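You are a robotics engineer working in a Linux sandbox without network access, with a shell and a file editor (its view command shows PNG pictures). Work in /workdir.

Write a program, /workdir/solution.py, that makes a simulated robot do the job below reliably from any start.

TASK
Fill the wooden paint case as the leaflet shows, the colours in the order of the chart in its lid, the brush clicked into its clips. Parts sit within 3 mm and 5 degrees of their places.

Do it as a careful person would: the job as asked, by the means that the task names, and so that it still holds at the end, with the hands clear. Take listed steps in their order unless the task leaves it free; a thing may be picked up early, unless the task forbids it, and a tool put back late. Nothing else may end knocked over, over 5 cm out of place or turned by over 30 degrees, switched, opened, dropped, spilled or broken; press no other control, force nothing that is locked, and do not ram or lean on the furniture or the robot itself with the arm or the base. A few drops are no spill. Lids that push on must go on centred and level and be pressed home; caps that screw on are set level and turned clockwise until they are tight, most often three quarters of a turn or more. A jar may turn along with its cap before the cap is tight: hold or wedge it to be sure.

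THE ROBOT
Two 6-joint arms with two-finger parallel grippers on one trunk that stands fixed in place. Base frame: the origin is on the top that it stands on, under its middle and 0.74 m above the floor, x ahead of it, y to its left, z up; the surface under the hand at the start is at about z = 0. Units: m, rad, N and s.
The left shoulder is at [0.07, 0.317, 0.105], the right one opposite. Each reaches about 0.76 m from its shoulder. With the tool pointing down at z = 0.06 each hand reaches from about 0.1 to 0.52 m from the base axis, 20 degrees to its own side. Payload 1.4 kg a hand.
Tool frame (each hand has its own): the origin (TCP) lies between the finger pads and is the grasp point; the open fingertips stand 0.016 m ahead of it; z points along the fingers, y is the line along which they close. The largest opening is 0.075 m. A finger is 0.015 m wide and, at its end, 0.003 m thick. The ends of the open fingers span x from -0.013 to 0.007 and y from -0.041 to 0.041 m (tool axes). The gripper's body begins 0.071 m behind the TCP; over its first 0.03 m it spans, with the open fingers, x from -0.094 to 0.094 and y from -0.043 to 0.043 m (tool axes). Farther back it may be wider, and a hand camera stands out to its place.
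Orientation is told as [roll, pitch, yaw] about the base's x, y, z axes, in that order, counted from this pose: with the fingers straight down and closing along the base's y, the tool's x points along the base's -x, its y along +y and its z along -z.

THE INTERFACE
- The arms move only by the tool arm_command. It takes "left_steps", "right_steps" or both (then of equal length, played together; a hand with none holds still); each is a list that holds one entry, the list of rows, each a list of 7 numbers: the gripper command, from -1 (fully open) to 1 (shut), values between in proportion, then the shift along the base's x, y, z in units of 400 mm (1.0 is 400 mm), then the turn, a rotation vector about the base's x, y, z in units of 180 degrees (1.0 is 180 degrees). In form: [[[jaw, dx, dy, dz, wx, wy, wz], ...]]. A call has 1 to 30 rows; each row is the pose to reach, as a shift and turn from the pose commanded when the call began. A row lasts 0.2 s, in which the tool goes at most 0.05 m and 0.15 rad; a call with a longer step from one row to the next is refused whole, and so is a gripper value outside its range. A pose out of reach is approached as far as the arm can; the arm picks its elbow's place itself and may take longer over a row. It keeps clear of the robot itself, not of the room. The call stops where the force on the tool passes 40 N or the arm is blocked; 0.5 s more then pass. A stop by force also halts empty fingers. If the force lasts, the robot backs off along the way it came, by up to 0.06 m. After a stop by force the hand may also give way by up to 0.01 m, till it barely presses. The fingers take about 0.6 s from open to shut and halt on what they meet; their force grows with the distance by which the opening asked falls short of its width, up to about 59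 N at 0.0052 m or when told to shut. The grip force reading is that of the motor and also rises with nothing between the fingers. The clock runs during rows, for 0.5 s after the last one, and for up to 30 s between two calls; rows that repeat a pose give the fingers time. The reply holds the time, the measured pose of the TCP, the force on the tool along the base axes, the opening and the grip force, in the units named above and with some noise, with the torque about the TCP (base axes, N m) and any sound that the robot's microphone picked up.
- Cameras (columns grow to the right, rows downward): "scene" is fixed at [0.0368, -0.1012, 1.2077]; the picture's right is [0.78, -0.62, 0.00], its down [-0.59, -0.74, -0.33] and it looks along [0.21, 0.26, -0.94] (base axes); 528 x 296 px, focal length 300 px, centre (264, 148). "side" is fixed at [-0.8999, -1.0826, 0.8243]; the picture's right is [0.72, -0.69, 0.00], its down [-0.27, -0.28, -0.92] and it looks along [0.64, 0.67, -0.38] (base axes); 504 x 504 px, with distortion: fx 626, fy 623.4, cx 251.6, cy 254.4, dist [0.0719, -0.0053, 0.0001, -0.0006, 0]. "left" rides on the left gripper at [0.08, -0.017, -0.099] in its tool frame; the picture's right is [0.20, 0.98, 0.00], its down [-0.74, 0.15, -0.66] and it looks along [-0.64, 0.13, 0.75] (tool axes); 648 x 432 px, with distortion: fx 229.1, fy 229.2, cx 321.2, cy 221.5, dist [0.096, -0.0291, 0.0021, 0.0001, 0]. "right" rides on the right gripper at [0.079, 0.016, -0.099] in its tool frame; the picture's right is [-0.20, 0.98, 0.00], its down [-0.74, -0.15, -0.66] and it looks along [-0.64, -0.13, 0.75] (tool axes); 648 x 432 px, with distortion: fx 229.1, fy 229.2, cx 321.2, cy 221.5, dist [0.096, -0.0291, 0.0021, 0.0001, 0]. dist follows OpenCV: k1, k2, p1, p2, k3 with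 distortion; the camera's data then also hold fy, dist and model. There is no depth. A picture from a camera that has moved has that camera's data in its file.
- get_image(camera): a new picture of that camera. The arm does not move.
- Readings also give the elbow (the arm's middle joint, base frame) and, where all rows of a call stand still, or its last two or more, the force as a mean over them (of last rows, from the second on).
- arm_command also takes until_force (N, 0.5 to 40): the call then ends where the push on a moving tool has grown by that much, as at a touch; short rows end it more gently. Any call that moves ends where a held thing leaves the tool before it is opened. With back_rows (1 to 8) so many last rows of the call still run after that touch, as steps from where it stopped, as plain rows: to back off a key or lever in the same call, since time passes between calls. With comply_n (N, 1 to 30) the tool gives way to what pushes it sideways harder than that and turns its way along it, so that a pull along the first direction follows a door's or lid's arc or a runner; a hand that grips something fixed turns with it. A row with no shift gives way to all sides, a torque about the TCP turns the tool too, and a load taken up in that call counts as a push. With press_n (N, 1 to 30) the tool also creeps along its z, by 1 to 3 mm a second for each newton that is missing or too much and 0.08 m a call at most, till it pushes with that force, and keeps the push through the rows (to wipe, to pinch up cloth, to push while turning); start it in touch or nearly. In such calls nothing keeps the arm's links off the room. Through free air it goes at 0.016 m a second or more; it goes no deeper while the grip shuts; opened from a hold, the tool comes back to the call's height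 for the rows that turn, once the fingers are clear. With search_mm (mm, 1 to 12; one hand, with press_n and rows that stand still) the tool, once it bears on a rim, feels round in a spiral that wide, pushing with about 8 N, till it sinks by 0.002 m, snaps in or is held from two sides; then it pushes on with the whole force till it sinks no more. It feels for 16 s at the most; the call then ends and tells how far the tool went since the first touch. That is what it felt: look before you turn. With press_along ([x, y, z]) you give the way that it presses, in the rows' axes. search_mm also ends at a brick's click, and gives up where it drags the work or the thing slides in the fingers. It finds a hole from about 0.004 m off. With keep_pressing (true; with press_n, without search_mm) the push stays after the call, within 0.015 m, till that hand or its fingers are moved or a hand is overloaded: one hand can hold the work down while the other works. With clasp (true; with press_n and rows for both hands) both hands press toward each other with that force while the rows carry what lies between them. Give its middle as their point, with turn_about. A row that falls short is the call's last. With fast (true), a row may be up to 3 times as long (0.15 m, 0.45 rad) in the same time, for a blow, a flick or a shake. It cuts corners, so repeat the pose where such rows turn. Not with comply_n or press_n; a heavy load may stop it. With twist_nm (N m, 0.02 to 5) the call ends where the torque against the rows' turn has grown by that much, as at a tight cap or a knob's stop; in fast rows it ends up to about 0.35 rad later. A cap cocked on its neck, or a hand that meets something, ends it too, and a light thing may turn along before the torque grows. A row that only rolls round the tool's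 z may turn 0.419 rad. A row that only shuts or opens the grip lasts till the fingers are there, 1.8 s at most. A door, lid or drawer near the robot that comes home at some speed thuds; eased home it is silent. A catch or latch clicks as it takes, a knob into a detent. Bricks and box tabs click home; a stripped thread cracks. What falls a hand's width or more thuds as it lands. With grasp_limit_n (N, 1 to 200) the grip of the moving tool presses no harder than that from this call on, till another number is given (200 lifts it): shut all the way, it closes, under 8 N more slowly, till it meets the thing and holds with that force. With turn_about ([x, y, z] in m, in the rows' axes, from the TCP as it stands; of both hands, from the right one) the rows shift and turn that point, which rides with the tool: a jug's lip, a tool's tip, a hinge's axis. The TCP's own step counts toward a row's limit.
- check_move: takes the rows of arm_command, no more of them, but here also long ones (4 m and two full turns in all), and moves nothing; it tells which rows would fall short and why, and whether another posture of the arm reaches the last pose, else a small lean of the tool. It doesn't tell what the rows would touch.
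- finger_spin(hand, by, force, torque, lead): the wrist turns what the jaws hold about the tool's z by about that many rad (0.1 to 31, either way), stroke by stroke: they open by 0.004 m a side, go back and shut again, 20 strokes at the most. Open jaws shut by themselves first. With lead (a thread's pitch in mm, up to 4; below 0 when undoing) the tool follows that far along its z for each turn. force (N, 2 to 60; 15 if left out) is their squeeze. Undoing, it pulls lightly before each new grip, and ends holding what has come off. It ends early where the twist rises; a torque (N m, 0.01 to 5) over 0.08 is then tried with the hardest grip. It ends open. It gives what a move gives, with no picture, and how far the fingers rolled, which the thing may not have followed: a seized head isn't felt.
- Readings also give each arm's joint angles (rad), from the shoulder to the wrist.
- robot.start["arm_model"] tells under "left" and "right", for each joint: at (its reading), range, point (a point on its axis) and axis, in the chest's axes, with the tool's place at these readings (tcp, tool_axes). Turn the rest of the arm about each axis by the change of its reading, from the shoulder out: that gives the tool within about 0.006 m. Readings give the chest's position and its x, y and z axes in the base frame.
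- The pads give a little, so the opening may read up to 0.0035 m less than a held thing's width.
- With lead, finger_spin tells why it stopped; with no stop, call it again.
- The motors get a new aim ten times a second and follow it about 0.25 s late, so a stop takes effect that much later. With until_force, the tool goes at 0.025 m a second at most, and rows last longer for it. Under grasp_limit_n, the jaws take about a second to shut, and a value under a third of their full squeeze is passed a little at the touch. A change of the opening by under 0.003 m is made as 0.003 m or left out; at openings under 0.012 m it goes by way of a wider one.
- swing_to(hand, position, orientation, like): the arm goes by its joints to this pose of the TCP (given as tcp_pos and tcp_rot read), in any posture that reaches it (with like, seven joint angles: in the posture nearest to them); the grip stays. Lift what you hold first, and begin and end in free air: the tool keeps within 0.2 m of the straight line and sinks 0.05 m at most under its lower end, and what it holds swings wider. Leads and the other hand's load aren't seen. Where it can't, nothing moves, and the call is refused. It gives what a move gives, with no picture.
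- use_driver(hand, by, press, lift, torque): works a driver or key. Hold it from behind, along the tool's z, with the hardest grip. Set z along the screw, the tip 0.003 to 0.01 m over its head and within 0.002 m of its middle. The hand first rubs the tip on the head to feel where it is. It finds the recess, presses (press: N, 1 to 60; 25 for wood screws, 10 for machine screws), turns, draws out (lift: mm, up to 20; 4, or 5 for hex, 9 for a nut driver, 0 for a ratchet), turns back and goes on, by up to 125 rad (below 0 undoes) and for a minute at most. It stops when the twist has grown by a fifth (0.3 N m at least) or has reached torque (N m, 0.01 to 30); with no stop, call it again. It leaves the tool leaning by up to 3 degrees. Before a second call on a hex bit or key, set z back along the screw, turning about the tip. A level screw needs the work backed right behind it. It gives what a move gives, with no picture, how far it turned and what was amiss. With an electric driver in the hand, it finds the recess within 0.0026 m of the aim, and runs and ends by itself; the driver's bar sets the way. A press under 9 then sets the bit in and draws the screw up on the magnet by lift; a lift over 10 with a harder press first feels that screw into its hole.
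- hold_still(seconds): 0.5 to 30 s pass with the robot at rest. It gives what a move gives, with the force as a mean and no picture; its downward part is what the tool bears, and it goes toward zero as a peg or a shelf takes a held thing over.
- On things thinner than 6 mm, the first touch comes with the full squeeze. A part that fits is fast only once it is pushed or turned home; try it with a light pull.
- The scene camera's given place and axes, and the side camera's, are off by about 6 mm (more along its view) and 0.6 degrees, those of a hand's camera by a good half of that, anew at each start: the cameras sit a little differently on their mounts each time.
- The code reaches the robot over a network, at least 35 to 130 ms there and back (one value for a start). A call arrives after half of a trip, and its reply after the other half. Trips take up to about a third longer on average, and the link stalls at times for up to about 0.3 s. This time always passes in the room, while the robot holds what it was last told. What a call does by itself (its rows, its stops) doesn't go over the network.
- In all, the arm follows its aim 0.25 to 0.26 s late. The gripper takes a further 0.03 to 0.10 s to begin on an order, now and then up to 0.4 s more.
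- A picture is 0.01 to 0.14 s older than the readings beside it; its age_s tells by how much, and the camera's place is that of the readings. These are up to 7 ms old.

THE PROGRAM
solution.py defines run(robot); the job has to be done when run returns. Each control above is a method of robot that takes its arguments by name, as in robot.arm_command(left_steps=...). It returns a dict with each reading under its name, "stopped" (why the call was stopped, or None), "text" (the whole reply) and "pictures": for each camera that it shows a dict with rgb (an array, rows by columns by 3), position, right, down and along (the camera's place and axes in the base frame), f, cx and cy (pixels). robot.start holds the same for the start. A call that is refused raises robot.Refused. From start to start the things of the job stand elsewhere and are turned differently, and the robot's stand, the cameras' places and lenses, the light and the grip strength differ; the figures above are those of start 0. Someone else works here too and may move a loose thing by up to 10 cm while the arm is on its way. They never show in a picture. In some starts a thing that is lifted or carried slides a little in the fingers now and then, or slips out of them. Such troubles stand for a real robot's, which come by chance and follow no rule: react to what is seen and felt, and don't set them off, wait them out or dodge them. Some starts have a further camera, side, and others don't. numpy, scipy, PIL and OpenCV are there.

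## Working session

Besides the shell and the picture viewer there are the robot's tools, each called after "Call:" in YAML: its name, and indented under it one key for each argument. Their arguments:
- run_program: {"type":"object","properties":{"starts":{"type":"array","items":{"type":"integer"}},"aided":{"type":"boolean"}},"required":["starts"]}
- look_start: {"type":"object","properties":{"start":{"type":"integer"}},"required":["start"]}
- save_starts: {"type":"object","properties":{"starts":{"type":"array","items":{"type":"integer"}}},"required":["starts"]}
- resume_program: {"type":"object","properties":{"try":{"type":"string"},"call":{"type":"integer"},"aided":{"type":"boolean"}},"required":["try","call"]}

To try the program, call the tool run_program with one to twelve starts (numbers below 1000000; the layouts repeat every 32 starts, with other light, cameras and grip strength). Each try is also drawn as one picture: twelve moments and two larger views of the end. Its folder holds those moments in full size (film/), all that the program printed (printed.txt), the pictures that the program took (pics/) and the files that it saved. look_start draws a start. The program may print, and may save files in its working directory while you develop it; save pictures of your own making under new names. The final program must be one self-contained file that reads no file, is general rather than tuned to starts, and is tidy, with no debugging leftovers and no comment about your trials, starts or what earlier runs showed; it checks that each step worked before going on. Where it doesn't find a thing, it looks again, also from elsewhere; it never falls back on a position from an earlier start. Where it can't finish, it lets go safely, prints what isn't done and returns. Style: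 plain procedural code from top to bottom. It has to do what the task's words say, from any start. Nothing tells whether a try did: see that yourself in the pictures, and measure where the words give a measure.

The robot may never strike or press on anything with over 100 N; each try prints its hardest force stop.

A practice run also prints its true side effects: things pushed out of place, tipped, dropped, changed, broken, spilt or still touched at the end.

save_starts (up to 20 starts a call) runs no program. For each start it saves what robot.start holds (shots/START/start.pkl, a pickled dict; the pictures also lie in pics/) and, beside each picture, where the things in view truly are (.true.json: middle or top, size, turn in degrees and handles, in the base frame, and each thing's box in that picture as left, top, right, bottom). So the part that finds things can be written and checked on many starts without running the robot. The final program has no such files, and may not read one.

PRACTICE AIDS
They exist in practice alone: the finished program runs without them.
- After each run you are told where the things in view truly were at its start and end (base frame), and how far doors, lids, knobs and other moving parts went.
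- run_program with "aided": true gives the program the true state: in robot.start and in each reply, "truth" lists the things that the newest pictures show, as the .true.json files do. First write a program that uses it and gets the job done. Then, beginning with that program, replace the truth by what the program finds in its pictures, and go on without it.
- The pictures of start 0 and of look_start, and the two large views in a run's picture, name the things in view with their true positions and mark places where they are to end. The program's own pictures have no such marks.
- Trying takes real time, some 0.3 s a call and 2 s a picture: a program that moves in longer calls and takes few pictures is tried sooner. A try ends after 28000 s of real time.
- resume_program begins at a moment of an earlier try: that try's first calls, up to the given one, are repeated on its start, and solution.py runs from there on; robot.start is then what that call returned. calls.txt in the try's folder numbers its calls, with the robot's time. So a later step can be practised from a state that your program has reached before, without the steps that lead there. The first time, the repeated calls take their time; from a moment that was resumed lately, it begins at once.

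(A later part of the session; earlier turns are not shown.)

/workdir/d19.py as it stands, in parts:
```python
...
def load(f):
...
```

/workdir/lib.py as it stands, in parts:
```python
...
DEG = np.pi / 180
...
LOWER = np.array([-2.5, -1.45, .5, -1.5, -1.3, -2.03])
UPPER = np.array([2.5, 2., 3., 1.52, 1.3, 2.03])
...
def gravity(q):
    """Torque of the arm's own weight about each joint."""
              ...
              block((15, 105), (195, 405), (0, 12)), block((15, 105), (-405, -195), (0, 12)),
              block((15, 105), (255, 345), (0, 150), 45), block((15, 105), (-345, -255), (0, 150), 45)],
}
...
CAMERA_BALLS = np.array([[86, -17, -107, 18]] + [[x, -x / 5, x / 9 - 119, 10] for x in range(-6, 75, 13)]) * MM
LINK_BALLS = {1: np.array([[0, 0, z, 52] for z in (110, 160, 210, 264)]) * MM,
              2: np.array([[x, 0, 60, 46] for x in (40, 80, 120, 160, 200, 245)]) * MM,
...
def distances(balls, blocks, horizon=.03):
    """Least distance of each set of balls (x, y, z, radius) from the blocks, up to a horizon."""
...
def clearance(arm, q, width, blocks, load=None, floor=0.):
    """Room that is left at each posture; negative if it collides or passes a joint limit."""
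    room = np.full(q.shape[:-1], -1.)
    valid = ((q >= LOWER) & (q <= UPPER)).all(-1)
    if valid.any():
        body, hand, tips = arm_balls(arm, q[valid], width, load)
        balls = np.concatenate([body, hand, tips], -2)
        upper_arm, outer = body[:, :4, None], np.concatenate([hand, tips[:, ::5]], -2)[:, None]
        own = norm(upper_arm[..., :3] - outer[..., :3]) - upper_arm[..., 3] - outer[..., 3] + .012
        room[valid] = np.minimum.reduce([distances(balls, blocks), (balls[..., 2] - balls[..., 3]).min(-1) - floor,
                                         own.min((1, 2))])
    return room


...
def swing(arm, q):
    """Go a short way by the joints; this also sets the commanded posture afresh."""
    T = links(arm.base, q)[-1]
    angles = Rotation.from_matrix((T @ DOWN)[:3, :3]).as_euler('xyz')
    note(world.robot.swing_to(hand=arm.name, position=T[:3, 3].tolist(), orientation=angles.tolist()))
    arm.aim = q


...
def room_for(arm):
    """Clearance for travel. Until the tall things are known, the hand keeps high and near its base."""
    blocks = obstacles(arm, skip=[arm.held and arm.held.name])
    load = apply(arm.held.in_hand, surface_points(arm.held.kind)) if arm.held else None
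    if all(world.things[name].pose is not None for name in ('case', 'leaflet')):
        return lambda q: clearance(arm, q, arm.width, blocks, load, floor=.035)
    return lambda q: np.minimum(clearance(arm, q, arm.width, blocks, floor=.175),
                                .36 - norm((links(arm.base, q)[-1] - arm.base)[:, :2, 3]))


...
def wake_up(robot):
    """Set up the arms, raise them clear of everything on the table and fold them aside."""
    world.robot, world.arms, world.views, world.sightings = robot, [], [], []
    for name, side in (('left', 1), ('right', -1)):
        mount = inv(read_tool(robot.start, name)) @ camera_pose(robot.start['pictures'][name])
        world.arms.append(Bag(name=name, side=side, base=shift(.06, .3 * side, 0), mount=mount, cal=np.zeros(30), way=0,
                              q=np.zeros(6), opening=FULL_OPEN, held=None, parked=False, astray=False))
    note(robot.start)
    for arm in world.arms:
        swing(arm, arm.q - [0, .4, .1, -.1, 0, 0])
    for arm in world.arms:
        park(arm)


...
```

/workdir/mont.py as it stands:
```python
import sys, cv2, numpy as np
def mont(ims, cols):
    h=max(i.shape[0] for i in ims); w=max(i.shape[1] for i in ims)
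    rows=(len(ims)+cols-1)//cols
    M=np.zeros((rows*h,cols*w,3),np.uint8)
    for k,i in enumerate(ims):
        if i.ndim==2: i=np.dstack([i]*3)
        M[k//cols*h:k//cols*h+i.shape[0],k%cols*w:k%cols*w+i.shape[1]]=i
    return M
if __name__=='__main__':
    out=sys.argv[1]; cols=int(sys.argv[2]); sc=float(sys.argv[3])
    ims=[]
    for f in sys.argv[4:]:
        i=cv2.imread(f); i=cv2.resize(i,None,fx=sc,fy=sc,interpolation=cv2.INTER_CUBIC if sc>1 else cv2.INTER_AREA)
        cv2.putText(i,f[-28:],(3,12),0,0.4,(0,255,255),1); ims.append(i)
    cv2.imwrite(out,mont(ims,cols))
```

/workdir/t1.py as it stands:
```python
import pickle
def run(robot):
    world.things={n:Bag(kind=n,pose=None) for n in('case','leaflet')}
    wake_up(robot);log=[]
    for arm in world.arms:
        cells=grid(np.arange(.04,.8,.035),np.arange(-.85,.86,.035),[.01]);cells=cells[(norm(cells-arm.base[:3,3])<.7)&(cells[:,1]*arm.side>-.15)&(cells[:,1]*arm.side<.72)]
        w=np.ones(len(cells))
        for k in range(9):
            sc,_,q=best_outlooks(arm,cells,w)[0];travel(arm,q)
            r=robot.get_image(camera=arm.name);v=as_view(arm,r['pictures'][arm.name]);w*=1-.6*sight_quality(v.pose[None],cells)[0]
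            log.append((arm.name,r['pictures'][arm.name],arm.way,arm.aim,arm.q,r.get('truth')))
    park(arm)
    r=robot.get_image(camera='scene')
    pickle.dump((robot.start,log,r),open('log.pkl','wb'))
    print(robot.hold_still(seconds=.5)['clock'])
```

```bash
cd /workdir; python3 - <<'E'
s=open('src/b_shapes.py').read()
s=s.replace("for z in (110, 160, 210, 264)","for z in (125, 170, 215, 264)").replace("(0, 150), 45)","(0, 140), 45)")
s=s.replace("""np.minimum.reduce([distances(balls, blocks), (balls[..., 2] - balls[..., 3]).min(-1) - floor,
                                         own.min((1, 2))])""","""np.minimum.reduce([distances(balls, blocks), own.min((1, 2)),
                                         (balls[:, 4:, 2] - balls[:, 4:, 3]).min(-1) - floor])""")
open('src/b_shapes.py','w').write(s)
s=open('src/d_move.py').read()
s=s.replace("swing(arm, arm.q - [0, .4, .1, -.1, 0, 0])","swing(arm, np.clip(arm.q - [0, .42, 0, 0, 0, 0], LOWER + .05, UPPER - .05))").replace(".36 - norm",".37 - norm")
open('src/d_move.py','w').write(s)
E
cat src/[a-e]_*.py > lib.py; cat lib.py t1.py > solution.py; for i in 0 24 ; do python3 fake.py $i; done; rm -f log.pkl; python3 - <<'E'
from lib import *
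import pickle
for s in range(32):
    d=pickle.load(open(f'shots/{s}/start.pkl','rb'));print(s,*[np.round(d[h+'_tcp_pos'],2) for h in('left','right')],end='; ')
E
```

```text
148.20000000000002
1.7848727703094482
128.10000000000002
1.759622573852539
0 [0.16 0.54 0.14] [ 0.4  -0.3   0.12]; 1 [0.16 0.53 0.13] [ 0.4  -0.3   0.12]; 2 [0.4  0.3  0.11] [ 0.4  -0.3   0.12]; 3 [0.4  0.3  0.12] [ 0.4  -0.3   0.12]; 4 [0.39 0.3  0.11] [ 0.4  -0.3   0.12]; 5 [0.4  0.3  0.11] [ 0.4  -0.3   0.12]; 6 [0.4  0.3  0.12] [ 0.31 -0.3   0.13]; 7 [0.31 0.3  0.13] [ 0.4  -0.3   0.12]; 8 [0.4  0.3  0.12] [ 0.4  -0.3   0.13]; 9 [0.4  0.3  0.11] [ 0.4  -0.3   0.12]; 10 [0.4  0.3  0.12] [ 0.4  -0.3   0.12]; 11 [0.4  0.3  0.11] [ 0.4  -0.3   0.12]; 12 [0.4  0.3  0.12] [ 0.4  -0.3   0.11]; 13 [0.4  0.3  0.11] [ 0.4  -0.3   0.12]; 14 [0.31 0.3  0.12] [ 0.4  -0.3   0.12]; 15 [0.39 0.3  0.12] [ 0.4  -0.3   0.12]; 16 [0.4  0.3  0.12] [ 0.4  -0.3   0.12]; 17 [0.2  0.62 0.12] [ 0.4  -0.3   0.12]; 18 [0.4  0.3  0.12] [ 0.21 -0.52  0.12]; 19 [0.4  0.3  0.11] [ 0.4  -0.3   0.12]; 20 [0.4  0.3  0.12] [ 0.4  -0.3   0.13]; 21 [0.4  0.3  0.12] [ 0.4  -0.3   0.12]; 22 [0.4  0.3  0.11] [ 0.4  -0.3   0.12]; 23 [0.4 0.3 0.1] [ 0.31 -0.3   0.13]; 24 [0.19 0.63 0.12] [ 0.39 -0.22  0.12]; 25 [0.4  0.3  0.11] [ 0.4  -0.3   0.12]; 26 [0.4  0.3  0.12] [ 0.4  -0.3   0.13]; 27 [0.19 0.53 0.12] [ 0.4  -0.3   0.13]; 28 [0.39 0.3  0.11] [ 0.4  -0.3   0.12]; 29 [0.38 0.41 0.12] [ 0.4  -0.3   0.12]; 30 [0.39 0.22 0.13] [ 0.4  -0.3   0.12]; 31 [0.4  0.3  0.11] [ 0.4  -0.3   0.12]; 
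```

Call:
run_program:
  starts: [0,9,13,24,29,31]
  aided: true

```text
start 0: the program ran to its end; ended at 163 s after 56 calls; force stops 0; side effects: none; picture: runs/007_start0/film.png
truly, at the start (base frame, m): wooden paint case middle [0.296, 0.166, 0.013], turned -89.0 degrees; white pan insert middle [0.547, -0.148, 0.016], turned 124.0 degrees; yellow paint pan middle [0.432, 0.56, 0.008], turned -72.0 degrees; red paint pan middle [0.372, -0.198, 0.008], turned -81.0 degrees; pink paint pan middle [0.15, 0.353, 0.008], turned 165.0 degrees; purple paint pan middle [0.322, -0.031, 0.008], turned 8.0 degrees; blue paint pan middle [0.301, 0.666, 0.008], turned 27.0 degrees; teal paint pan middle [0.096, 0.49, 0.008], turned 62.0 degrees; green paint pan middle [0.359, -0.131, 0.008], turned -131.0 degrees; gold paint pan middle [0.207, 0.429, 0.008], turned 95.0 degrees; beige paint pan middle [0.275, 0.539, 0.008], turned -37.0 degrees; brown paint pan middle [0.142, 0.057, 0.008], turned -37.0 degrees; grey paint pan middle [0.108, 0.147, 0.008], turned 81.0 degrees; black paint pan middle [0.42, 0.205, 0.008], turned 103.0 degrees; white paint pan middle [0.271, -0.133, 0.008], turned 155.0 degrees; water dipper middle [0.367, 0.379, 0.017], turned 37.0 degrees
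truly, at the end (base frame, m): wooden paint case middle [0.296, 0.166, 0.013], turned -89.0 degrees; white pan insert middle [0.547, -0.148, 0.016], turned 124.0 degrees; yellow paint pan middle [0.432, 0.56, 0.008], turned -72.0 degrees; orange paint pan middle [0.489, 0.111, 0.008], turned 98.0 degrees; red paint pan middle [0.372, -0.198, 0.008], turned -81.0 degrees; pink paint pan middle [0.15, 0.353, 0.008], turned 165.0 degrees; purple paint pan middle [0.322, -0.031, 0.008], turned 8.0 degrees; blue paint pan middle [0.301, 0.666, 0.008], turned 27.0 degrees; teal paint pan middle [0.096, 0.49, 0.008], turned 62.0 degrees; green paint pan middle [0.359, -0.131, 0.008], turned -131.0 degrees; gold paint pan middle [0.207, 0.429, 0.008], turned 95.0 degrees; beige paint pan middle [0.275, 0.539, 0.008], turned -37.0 degrees; brown paint pan middle [0.142, 0.057, 0.008], turned -37.0 degrees; grey paint pan middle [0.108, 0.147, 0.008], turned 81.0 degrees; white paint pan middle [0.271, -0.133, 0.008], turned 155.0 degrees; water dipper middle [0.367, 0.379, 0.017], turned 37.0 degrees
162.8

start 9: the program ran to its end; ended at 162 s after 56 calls; force stops 0; side effects: none; picture: runs/007_start9/film.png
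truly, at the start (base frame, m): wooden paint case middle [0.338, -0.011, 0.013], turned -108.0 degrees; white pan insert middle [0.506, -0.334, 0.016], turned 16.0 degrees; yellow paint pan middle [0.128, 0.216, 0.008], turned -12.0 degrees; orange paint pan middle [0.593, -0.141, 0.008], turned -94.0 degrees; red paint pan middle [0.256, -0.233, 0.008], turned -131.0 degrees; pink paint pan middle [0.384, 0.189, 0.008], turned 14.0 degrees; purple paint pan middle [0.349, -0.513, 0.008], turned 169.0 degrees; blue paint pan middle [0.136, 0.04, 0.008], turned 142.0 degrees; teal paint pan middle [0.286, 0.331, 0.008], turned -90.0 degrees; green paint pan middle [0.178, -0.288, 0.008], turned 1.0 degrees; gold paint pan middle [0.228, 0.288, 0.008], turned -6.0 degrees; beige paint pan middle [0.509, 0.029, 0.008], turned -9.0 degrees; brown paint pan middle [0.285, -0.319, 0.008], turned 174.0 degrees; grey paint pan middle [0.345, 0.272, 0.008], turned -62.0 degrees; black paint pan middle [0.368, 0.34, 0.008], turned -165.0 degrees; white paint pan middle [0.188, -0.222, 0.008], turned 76.0 degrees
truly, at the end (base frame, m): wooden paint case middle [0.338, -0.011, 0.013], turned -108.0 degrees; white pan insert middle [0.506, -0.334, 0.016], turned 16.0 degrees; yellow paint pan middle [0.128, 0.216, 0.008], turned -12.0 degrees; orange paint pan middle [0.593, -0.141, 0.008], turned -94.0 degrees; red paint pan middle [0.256, -0.233, 0.008], turned -131.0 degrees; pink paint pan middle [0.384, 0.189, 0.008], turned 14.0 degrees; purple paint pan middle [0.349, -0.513, 0.008], turned 169.0 degrees; blue paint pan middle [0.136, 0.04, 0.008], turned 142.0 degrees; teal paint pan middle [0.286, 0.331, 0.008], turned -90.0 degrees; green paint pan middle [0.178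, -0.288, 0.008], turned 1.0 degrees; gold paint pan middle [0.228, 0.288, 0.008], turned -6.0 degrees; beige paint pan middle [0.509, 0.029, 0.008], turned -9.0 degrees; brown paint pan middle [0.285, -0.319, 0.008], turned 174.0 degrees; grey paint pan middle [0.345, 0.272, 0.008], turned -62.0 degrees; black paint pan middle [0.368, 0.34, 0.008], turned -165.0 degrees; white paint pan middle [0.188, -0.222, 0.008], turned 76.0 degrees
161.9

start 13: the program ran to its end; ended at 162 s after 56 calls; force stops 0; side effects: none; picture: runs/007_start13/film.png
truly, at the start (base frame, m): wooden paint case middle [0.557, -0.015, 0.013], turned 13.0 degrees; white pan insert middle [0.605, -0.267, 0.016], turned 151.0 degrees; yellow paint pan middle [0.326, 0.466, 0.008], turned -177.0 degrees; orange paint pan middle [0.296, -0.195, 0.008], turned 92.0 degrees; red paint pan middle [0.183, -0.226, 0.008], turned 166.0 degrees; pink paint pan middle [0.444, 0.41, 0.008], turned 57.0 degrees; purple paint pan middle [0.339, -0.102, 0.008], turned 159.0 degrees; blue paint pan middle [0.249, 0.052, 0.008], turned 7.0 degrees; teal paint pan middle [0.346, 0.272, 0.008], turned 123.0 degrees; green paint pan middle [0.244, -0.278, 0.008], turned -34.0 degrees; gold paint pan middle [0.118, 0.046, 0.008], turned 173.0 degrees; beige paint pan middle [0.204, 0.242, 0.008], turned -95.0 degrees; brown paint pan middle [0.231, -0.02, 0.008], turned 27.0 degrees; grey paint pan middle [0.341, 0.406, 0.008], turned -116.0 degrees; black paint pan middle [0.256, 0.34, 0.008], turned -148.0 degrees; white paint pan middle [0.432, -0.385, 0.008], turned 178.0 degrees
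truly, at the end (base frame, m): wooden paint case middle [0.557, -0.015, 0.013], turned 13.0 degrees; white pan insert middle [0.605, -0.267, 0.016], turned 151.0 degrees; yellow paint pan middle [0.326, 0.466, 0.008], turned -177.0 degrees; orange paint pan middle [0.296, -0.195, 0.008], turned 92.0 degrees; red paint pan middle [0.183, -0.226, 0.008], turned 166.0 degrees; pink paint pan middle [0.444, 0.41, 0.008], turned 57.0 degrees; purple paint pan middle [0.339, -0.102, 0.008], turned 159.0 degrees; blue paint pan middle [0.249, 0.052, 0.008], turned 7.0 degrees; teal paint pan middle [0.346, 0.272, 0.008], turned 123.0 degrees; green paint pan middle [0.244, -0.278, 0.008], turned -34.0 degrees; gold paint pan middle [0.118, 0.046, 0.008], turned 173.0 degrees; beige paint pan middle [0.204, 0.242, 0.008], turned -95.0 degrees; brown paint pan middle [0.231, -0.02, 0.008], turned 27.0 degrees; grey paint pan middle [0.341, 0.406, 0.008], turned -116.0 degrees; black paint pan middle [0.256, 0.34, 0.008], turned -148.0 degrees; white paint pan middle [0.432, -0.385, 0.008], turned 178.0 degrees
161.9

start 24: the program crashed; ended at 101 s after 40 calls; force stops 0; side effects: none; picture: runs/007_start24/film.png
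truly, at the start (base frame, m): wooden paint case middle [0.433, 0.256, 0.013], turned -63.0 degrees; white pan insert middle [0.259, -0.175, 0.016], turned -71.0 degrees; yellow paint pan middle [0.361, 0.576, 0.008], turned -51.0 degrees; orange paint pan middle [0.22, 0.238, 0.008], turned -151.0 degrees; red paint pan middle [0.188, 0.359, 0.008], turned 85.0 degrees; pink paint pan middle [0.63, 0.163, 0.008], turned -163.0 degrees; purple paint pan middle [0.129, 0.077, 0.008], turned 130.0 degrees; blue paint pan middle [0.537, 0.484, 0.008], turned 13.0 degrees; teal paint pan middle [0.635, 0.478, 0.008], turned -48.0 degrees; green paint pan middle [0.438, -0.017, 0.008], turned 121.0 degrees; gold paint pan middle [0.606, 0.352, 0.008], turned -155.0 degrees; beige paint pan middle [0.437, 0.629, 0.008], turned -49.0 degrees; brown paint pan middle [0.267, 0.031, 0.008], turned -140.0 degrees; grey paint pan middle [0.52, 0.423, 0.008], turned -123.0 degrees; black paint pan middle [0.759, 0.471, 0.008], turned -108.0 degrees; white paint pan middle [0.335, 0.062, 0.008], turned 89.0 degrees
truly, at the end (base frame, m): wooden paint case middle [0.433, 0.256, 0.013], turned -63.0 degrees; white pan insert middle [0.259, -0.175, 0.016], turned -71.0 degrees; yellow paint pan middle [0.361, 0.576, 0.008], turned -51.0 degrees; orange paint pan middle [0.22, 0.238, 0.008], turned -151.0 degrees; red paint pan middle [0.188, 0.359, 0.008], turned 85.0 degrees; pink paint pan middle [0.63, 0.163, 0.008], turned -163.0 degrees; purple paint pan middle [0.129, 0.077, 0.008], turned 130.0 degrees; blue paint pan middle [0.537, 0.484, 0.008], turned 13.0 degrees; teal paint pan middle [0.635, 0.478, 0.008], turned -48.0 degrees; green paint pan middle [0.438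, -0.017, 0.008], turned 121.0 degrees; gold paint pan middle [0.606, 0.352, 0.008], turned -155.0 degrees; beige paint pan middle [0.437, 0.629, 0.008], turned -49.0 degrees; brown paint pan middle [0.267, 0.031, 0.008], turned -140.0 degrees; grey paint pan middle [0.52, 0.423, 0.008], turned -123.0 degrees; black paint pan middle [0.759, 0.471, 0.008], turned -108.0 degrees; white paint pan middle [0.335, 0.062, 0.008], turned 89.0 degrees
Traceback (most recent call last):
  File "solution.py", line 498, in run
    sc,_,q=best_outlooks(arm,cells,w)[0];travel(arm,q)
                                         ~~~~~~^^^^^^^
  File "solution.py", line 415, in travel
    play(arm, [q for a, b in zip([arm.aim] + path, path) for q in eased(arm, a, b)], opening)
    ~~~~^^^^^^^^^^^^^^^^^^^^^^^^^^^^^^^^^^^^^^^^^^^^^^^^^^^^^^^^^^^^^^^^^^^^^^^^^^^^^^^^^^^^^
  File "solution.py", line 328, in play
    raise Trouble(f"the {arm.name} arm was stopped: {reply['stopped']}")
<run_path>.Trouble: the right arm was stopped: stopped in row 21 (right hand): the arm was blocked; the commanded pose is now the measured one

start 29: the program ran to its end; ended at 157 s after 56 calls; force stops 0; side effects: none; picture: runs/007_start29/film.png
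truly, at the start (base frame, m): wooden paint case middle [0.224, 0.099, 0.013], turned 81.0 degrees; white pan insert middle [0.615, -0.266, 0.016], turned 83.0 degrees; yellow paint pan middle [0.309, 0.485, 0.008], turned 149.0 degrees; orange paint pan middle [0.309, -0.301, 0.008], turned -180.0 degrees; red paint pan middle [0.402, -0.007, 0.008], turned -131.0 degrees; pink paint pan middle [0.262, 0.374, 0.008], turned 5.0 degrees; purple paint pan middle [0.395, -0.258, 0.008], turned -24.0 degrees; blue paint pan middle [0.409, 0.076, 0.008], turned 160.0 degrees; teal paint pan middle [0.591, -0.016, 0.008], turned -24.0 degrees; green paint pan middle [0.187, -0.157, 0.008], turned 166.0 degrees; gold paint pan middle [0.367, 0.165, 0.008], turned -139.0 degrees; beige paint pan middle [0.513, 0.165, 0.008], turned -139.0 degrees; brown paint pan middle [0.387, -0.096, 0.008], turned -31.0 degrees; grey paint pan middle [0.174, 0.311, 0.008], turned 179.0 degrees; black paint pan middle [0.43, 0.221, 0.008], turned -99.0 degrees; white paint pan middle [0.524, -0.098, 0.008], turned 111.0 degrees
truly, at the end (base frame, m): wooden paint case middle [0.224, 0.099, 0.013], turned 81.0 degrees; white pan insert middle [0.615, -0.266, 0.016], turned 83.0 degrees; yellow paint pan middle [0.309, 0.485, 0.008], turned 149.0 degrees; orange paint pan middle [0.309, -0.301, 0.008], turned -180.0 degrees; red paint pan middle [0.402, -0.007, 0.008], turned -131.0 degrees; pink paint pan middle [0.262, 0.374, 0.008], turned 5.0 degrees; purple paint pan middle [0.395, -0.258, 0.008], turned -24.0 degrees; blue paint pan middle [0.409, 0.076, 0.008], turned 160.0 degrees; teal paint pan middle [0.591, -0.016, 0.008], turned -24.0 degrees; green paint pan middle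 [0.187, -0.157, 0.008], turned 166.0 degrees; gold paint pan middle [0.367, 0.165, 0.008], turned -139.0 degrees; beige paint pan middle [0.513, 0.165, 0.008], turned -139.0 degrees; brown paint pan middle [0.387, -0.096, 0.008], turned -31.0 degrees; grey paint pan middle [0.174, 0.311, 0.008], turned 179.0 degrees; black paint pan middle [0.43, 0.221, 0.008], turned -99.0 degrees; white paint pan middle [0.524, -0.098, 0.008], turned 111.0 degrees
157.0

start 31: the program ran to its end; ended at 165 s after 56 calls; force stops 0; side effects: none; picture: runs/007_start31/film.png
truly, at the start (base frame, m): wooden paint case middle [0.356, -0.055, 0.013], turned -97.0 degrees; white pan insert middle [0.502, -0.345, 0.016], turned -89.0 degrees; yellow paint pan middle [0.276, 0.198, 0.008], turned 94.0 degrees; orange paint pan middle [0.102, -0.084, 0.008], turned -21.0 degrees; red paint pan middle [0.244, -0.333, 0.008], turned 170.0 degrees; pink paint pan middle [0.316, 0.436, 0.008], turned 100.0 degrees; purple paint pan middle [0.196, -0.427, 0.008], turned 79.0 degrees; blue paint pan middle [0.556, 0.082, 0.008], turned -145.0 degrees; teal paint pan middle [0.261, 0.261, 0.008], turned 96.0 degrees; green paint pan middle [0.222, -0.232, 0.008], turned 10.0 degrees; gold paint pan middle [0.195, 0.236, 0.008], turned 104.0 degrees; beige paint pan middle [0.16, -0.007, 0.008], turned 76.0 degrees; brown paint pan middle [0.518, -0.093, 0.008], turned 90.0 degrees; grey paint pan middle [0.279, 0.387, 0.008], turned 109.0 degrees; black paint pan middle [0.488, 0.399, 0.008], turned -134.0 degrees; white paint pan middle [0.305, -0.349, 0.008], turned -84.0 degrees
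truly, at the end (base frame, m): wooden paint case middle [0.356, -0.055, 0.013], turned -97.0 degrees; white pan insert middle [0.502, -0.345, 0.016], turned -89.0 degrees; yellow paint pan middle [0.276, 0.198, 0.008], turned 94.0 degrees; orange paint pan middle [0.102, -0.084, 0.008], turned -21.0 degrees; red paint pan middle [0.244, -0.333, 0.008], turned 170.0 degrees; pink paint pan middle [0.316, 0.436, 0.008], turned 100.0 degrees; purple paint pan middle [0.196, -0.427, 0.008], turned 79.0 degrees; blue paint pan middle [0.556, 0.082, 0.008], turned -145.0 degrees; teal paint pan middle [0.261, 0.261, 0.008], turned 96.0 degrees; green paint pan middle [0.222, -0.232, 0.008], turned 10.0 degrees; gold paint pan middle [0.195, 0.236, 0.008], turned 104.0 degrees; beige paint pan middle [0.16, -0.007, 0.008], turned 76.0 degrees; brown paint pan middle [0.518, -0.093, 0.008], turned 90.0 degrees; grey paint pan middle [0.279, 0.387, 0.008], turned 109.0 degrees; black paint pan middle [0.488, 0.399, 0.008], turned -134.0 degrees; white paint pan middle [0.305, -0.349, 0.008], turned -84.0 degrees
164.6
```

```bash
cd /workdir; ls runs/007_start24 runs/007_start24/film; tail -n 2 runs/007_start24/calls.txt | cut -c1-400; rm -f v/a.png; python3 mont.py v/a.png 3 1 $(ls runs/007_start24/film/* | tail -n 2) shots/24/pics/*scene.png $(ls runs/007_start24/pics/*right.png | tail -n 3)
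```

```text
runs/007_start24:
calls.txt
film
film.png
pics
printed.txt
solution.py

runs/007_start24/film:
00_0s.png
01_6s.png
02_16s.png
03_31s.png
04_38s.png
05_49s.png
06_59s.png
07_65s.png
08_72s.png
09_88s.png
10_97s.png
11_101s.png
39 96.6 s get_image
40 101.4 s arm_command
```

View /workdir/v/a.png

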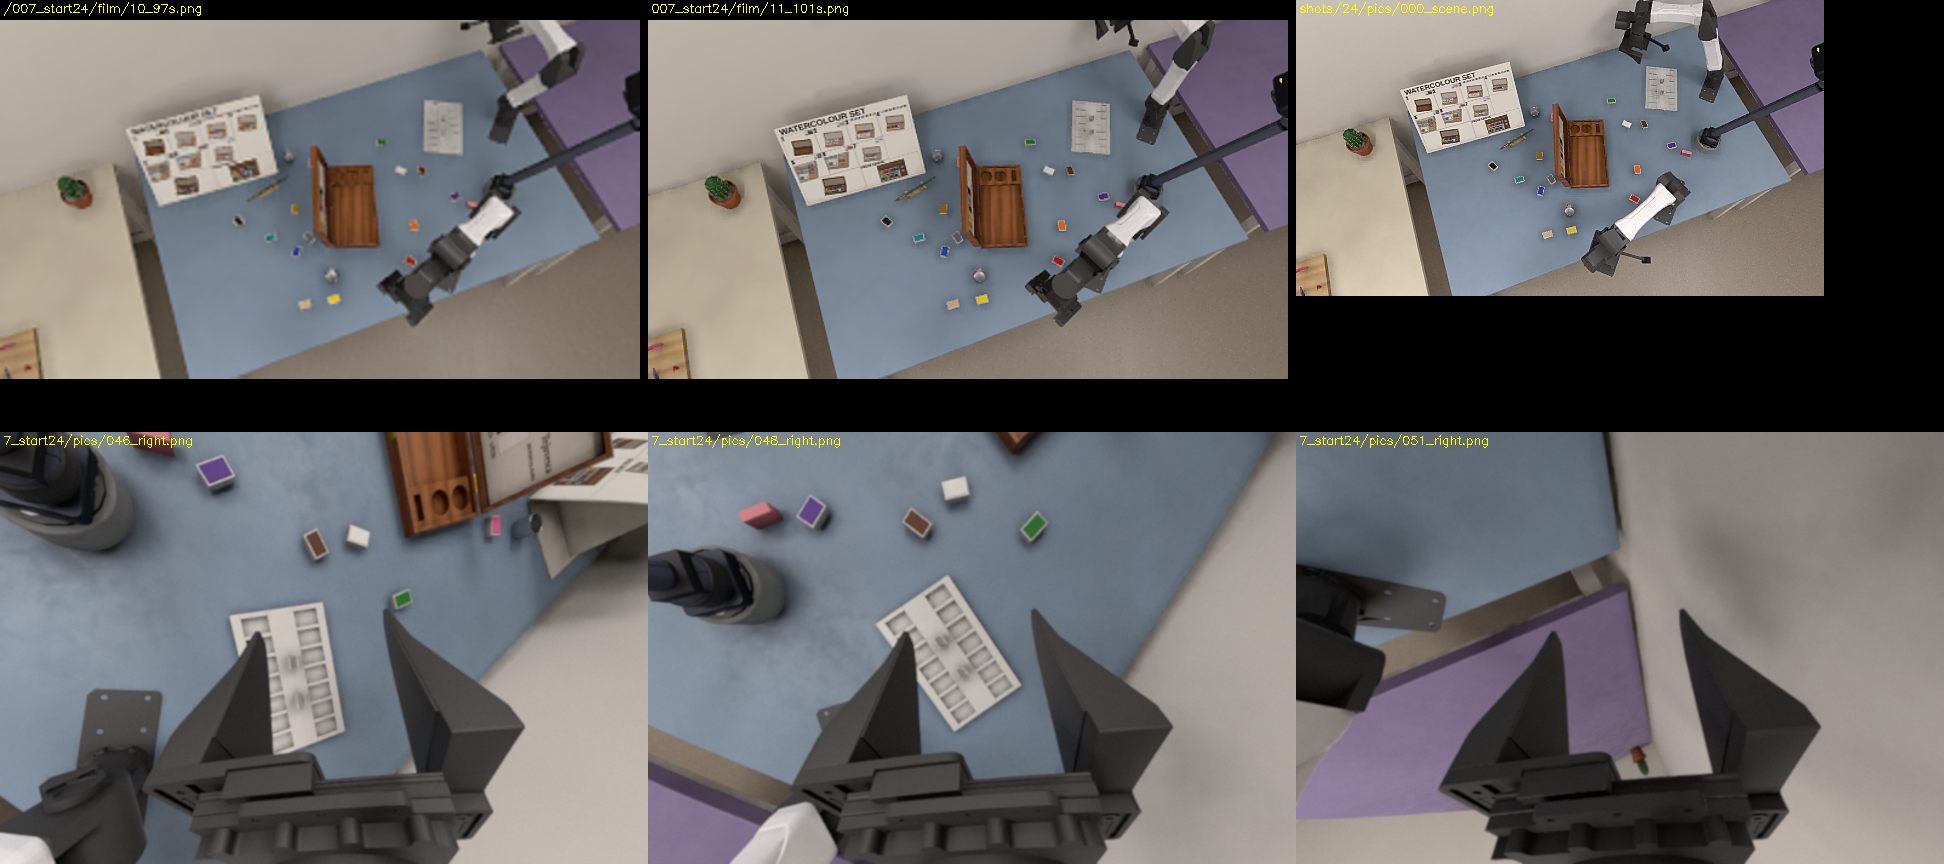

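```bash
cd /workdir
rm -f v/a.png; python3 - <<'E'
from lib import *
import pickle
from mont import mont
np.set_printoptions(precision=2,suppress=True,linewidth=150)
for s in(0,9,13,29,31):
    st,log,r=pickle.load(open(f'runs/007_start{s}/log.pkl','rb'))
    for h in('left','right'):
        L=[l for l in log if l[0]==h];A=np.array([l[3] for l in L]);Q=np.array([l[4] for l in L]);D=np.sign(np.diff(A,axis=0));E=((Q-A)/DEG)[1:];G=gravity(Q)[1:]
        o=[]
        for j in range(6):
            X=np.c_[D[:,j],G[:,j]] if j in(1,2,3) else D[:,j:j+1];c=np.linalg.lstsq(X,E[:,j],rcond=None)[0];o.append(f'{c}~{np.std(E[:,j]-X@c):.2f}')
        print(s,h[0],*o)
st,log,r=pickle.load(open(f'runs/007_start9/log.pkl','rb'))
cv2.imwrite('v/a.png',mont([cv2.resize(l[1]['rgb'][...,::-1],None,fx=.6,fy=.6,interpolation=cv2.INTER_AREA) for l in log],5))
E
```

```text
0 l [-0.16]~0.19 [-0.07 -0.  ]~0.11 [-0.12 -0.02]~0.16 [-0.06  0.2 ]~0.12 [-0.23]~0.11 [-0.13]~0.16
0 r [-0.19]~0.27 [-0.1  -0.03]~0.14 [-0.12  0.01]~0.22 [-0.27 -0.07]~0.13 [-0.15]~0.14 [-0.1]~0.29
9 l [-0.07]~0.12 [-0.03  0.03]~0.16 [-0.11 -0.03]~0.17 [-0.1   0.52]~0.16 [-0.17]~0.12 [-0.19]~0.12
9 r [-0.08]~0.12 [ 0.01 -0.01]~0.09 [-0.  0.]~0.09 [-0.04 -0.02]~0.17 [-0.17]~0.11 [-0.16]~0.17
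13 l [-0.02]~0.16 [-0.05 -0.01]~0.08 [-0.02  0.01]~0.14 [-0.01  0.11]~0.06 [-0.15]~0.12 [-0.29]~0.24
13 r [-0.1]~0.12 [-0.06 -0.03]~0.12 [-0.03 -0.01]~0.17 [-0.04  0.25]~0.20 [-0.22]~0.12 [-0.17]~0.17
29 l [-0.01]~0.06 [-0.07 -0.  ]~0.21 [-0.03 -0.02]~0.22 [-0.11  0.33]~0.18 [-0.2]~0.13 [-0.24]~0.20
29 r [-0.11]~0.12 [-0.11 -0.02]~0.17 [-0.04  0.01]~0.26 [-0.1   0.05]~0.14 [-0.15]~0.09 [-0.13]~0.34
31 l [-0.05]~0.15 [-0.04 -0.02]~0.21 [-0.05  0.  ]~0.22 [-0.16 -0.08]~0.17 [-0.15]~0.13 [-0.1]~0.22
31 r [-0.14]~0.10 [-0.06 -0.01]~0.11 [-0.12 -0.01]~0.16 [-0.11  0.18]~0.08 [-0.11]~0.07 [-0.3]~0.19
```

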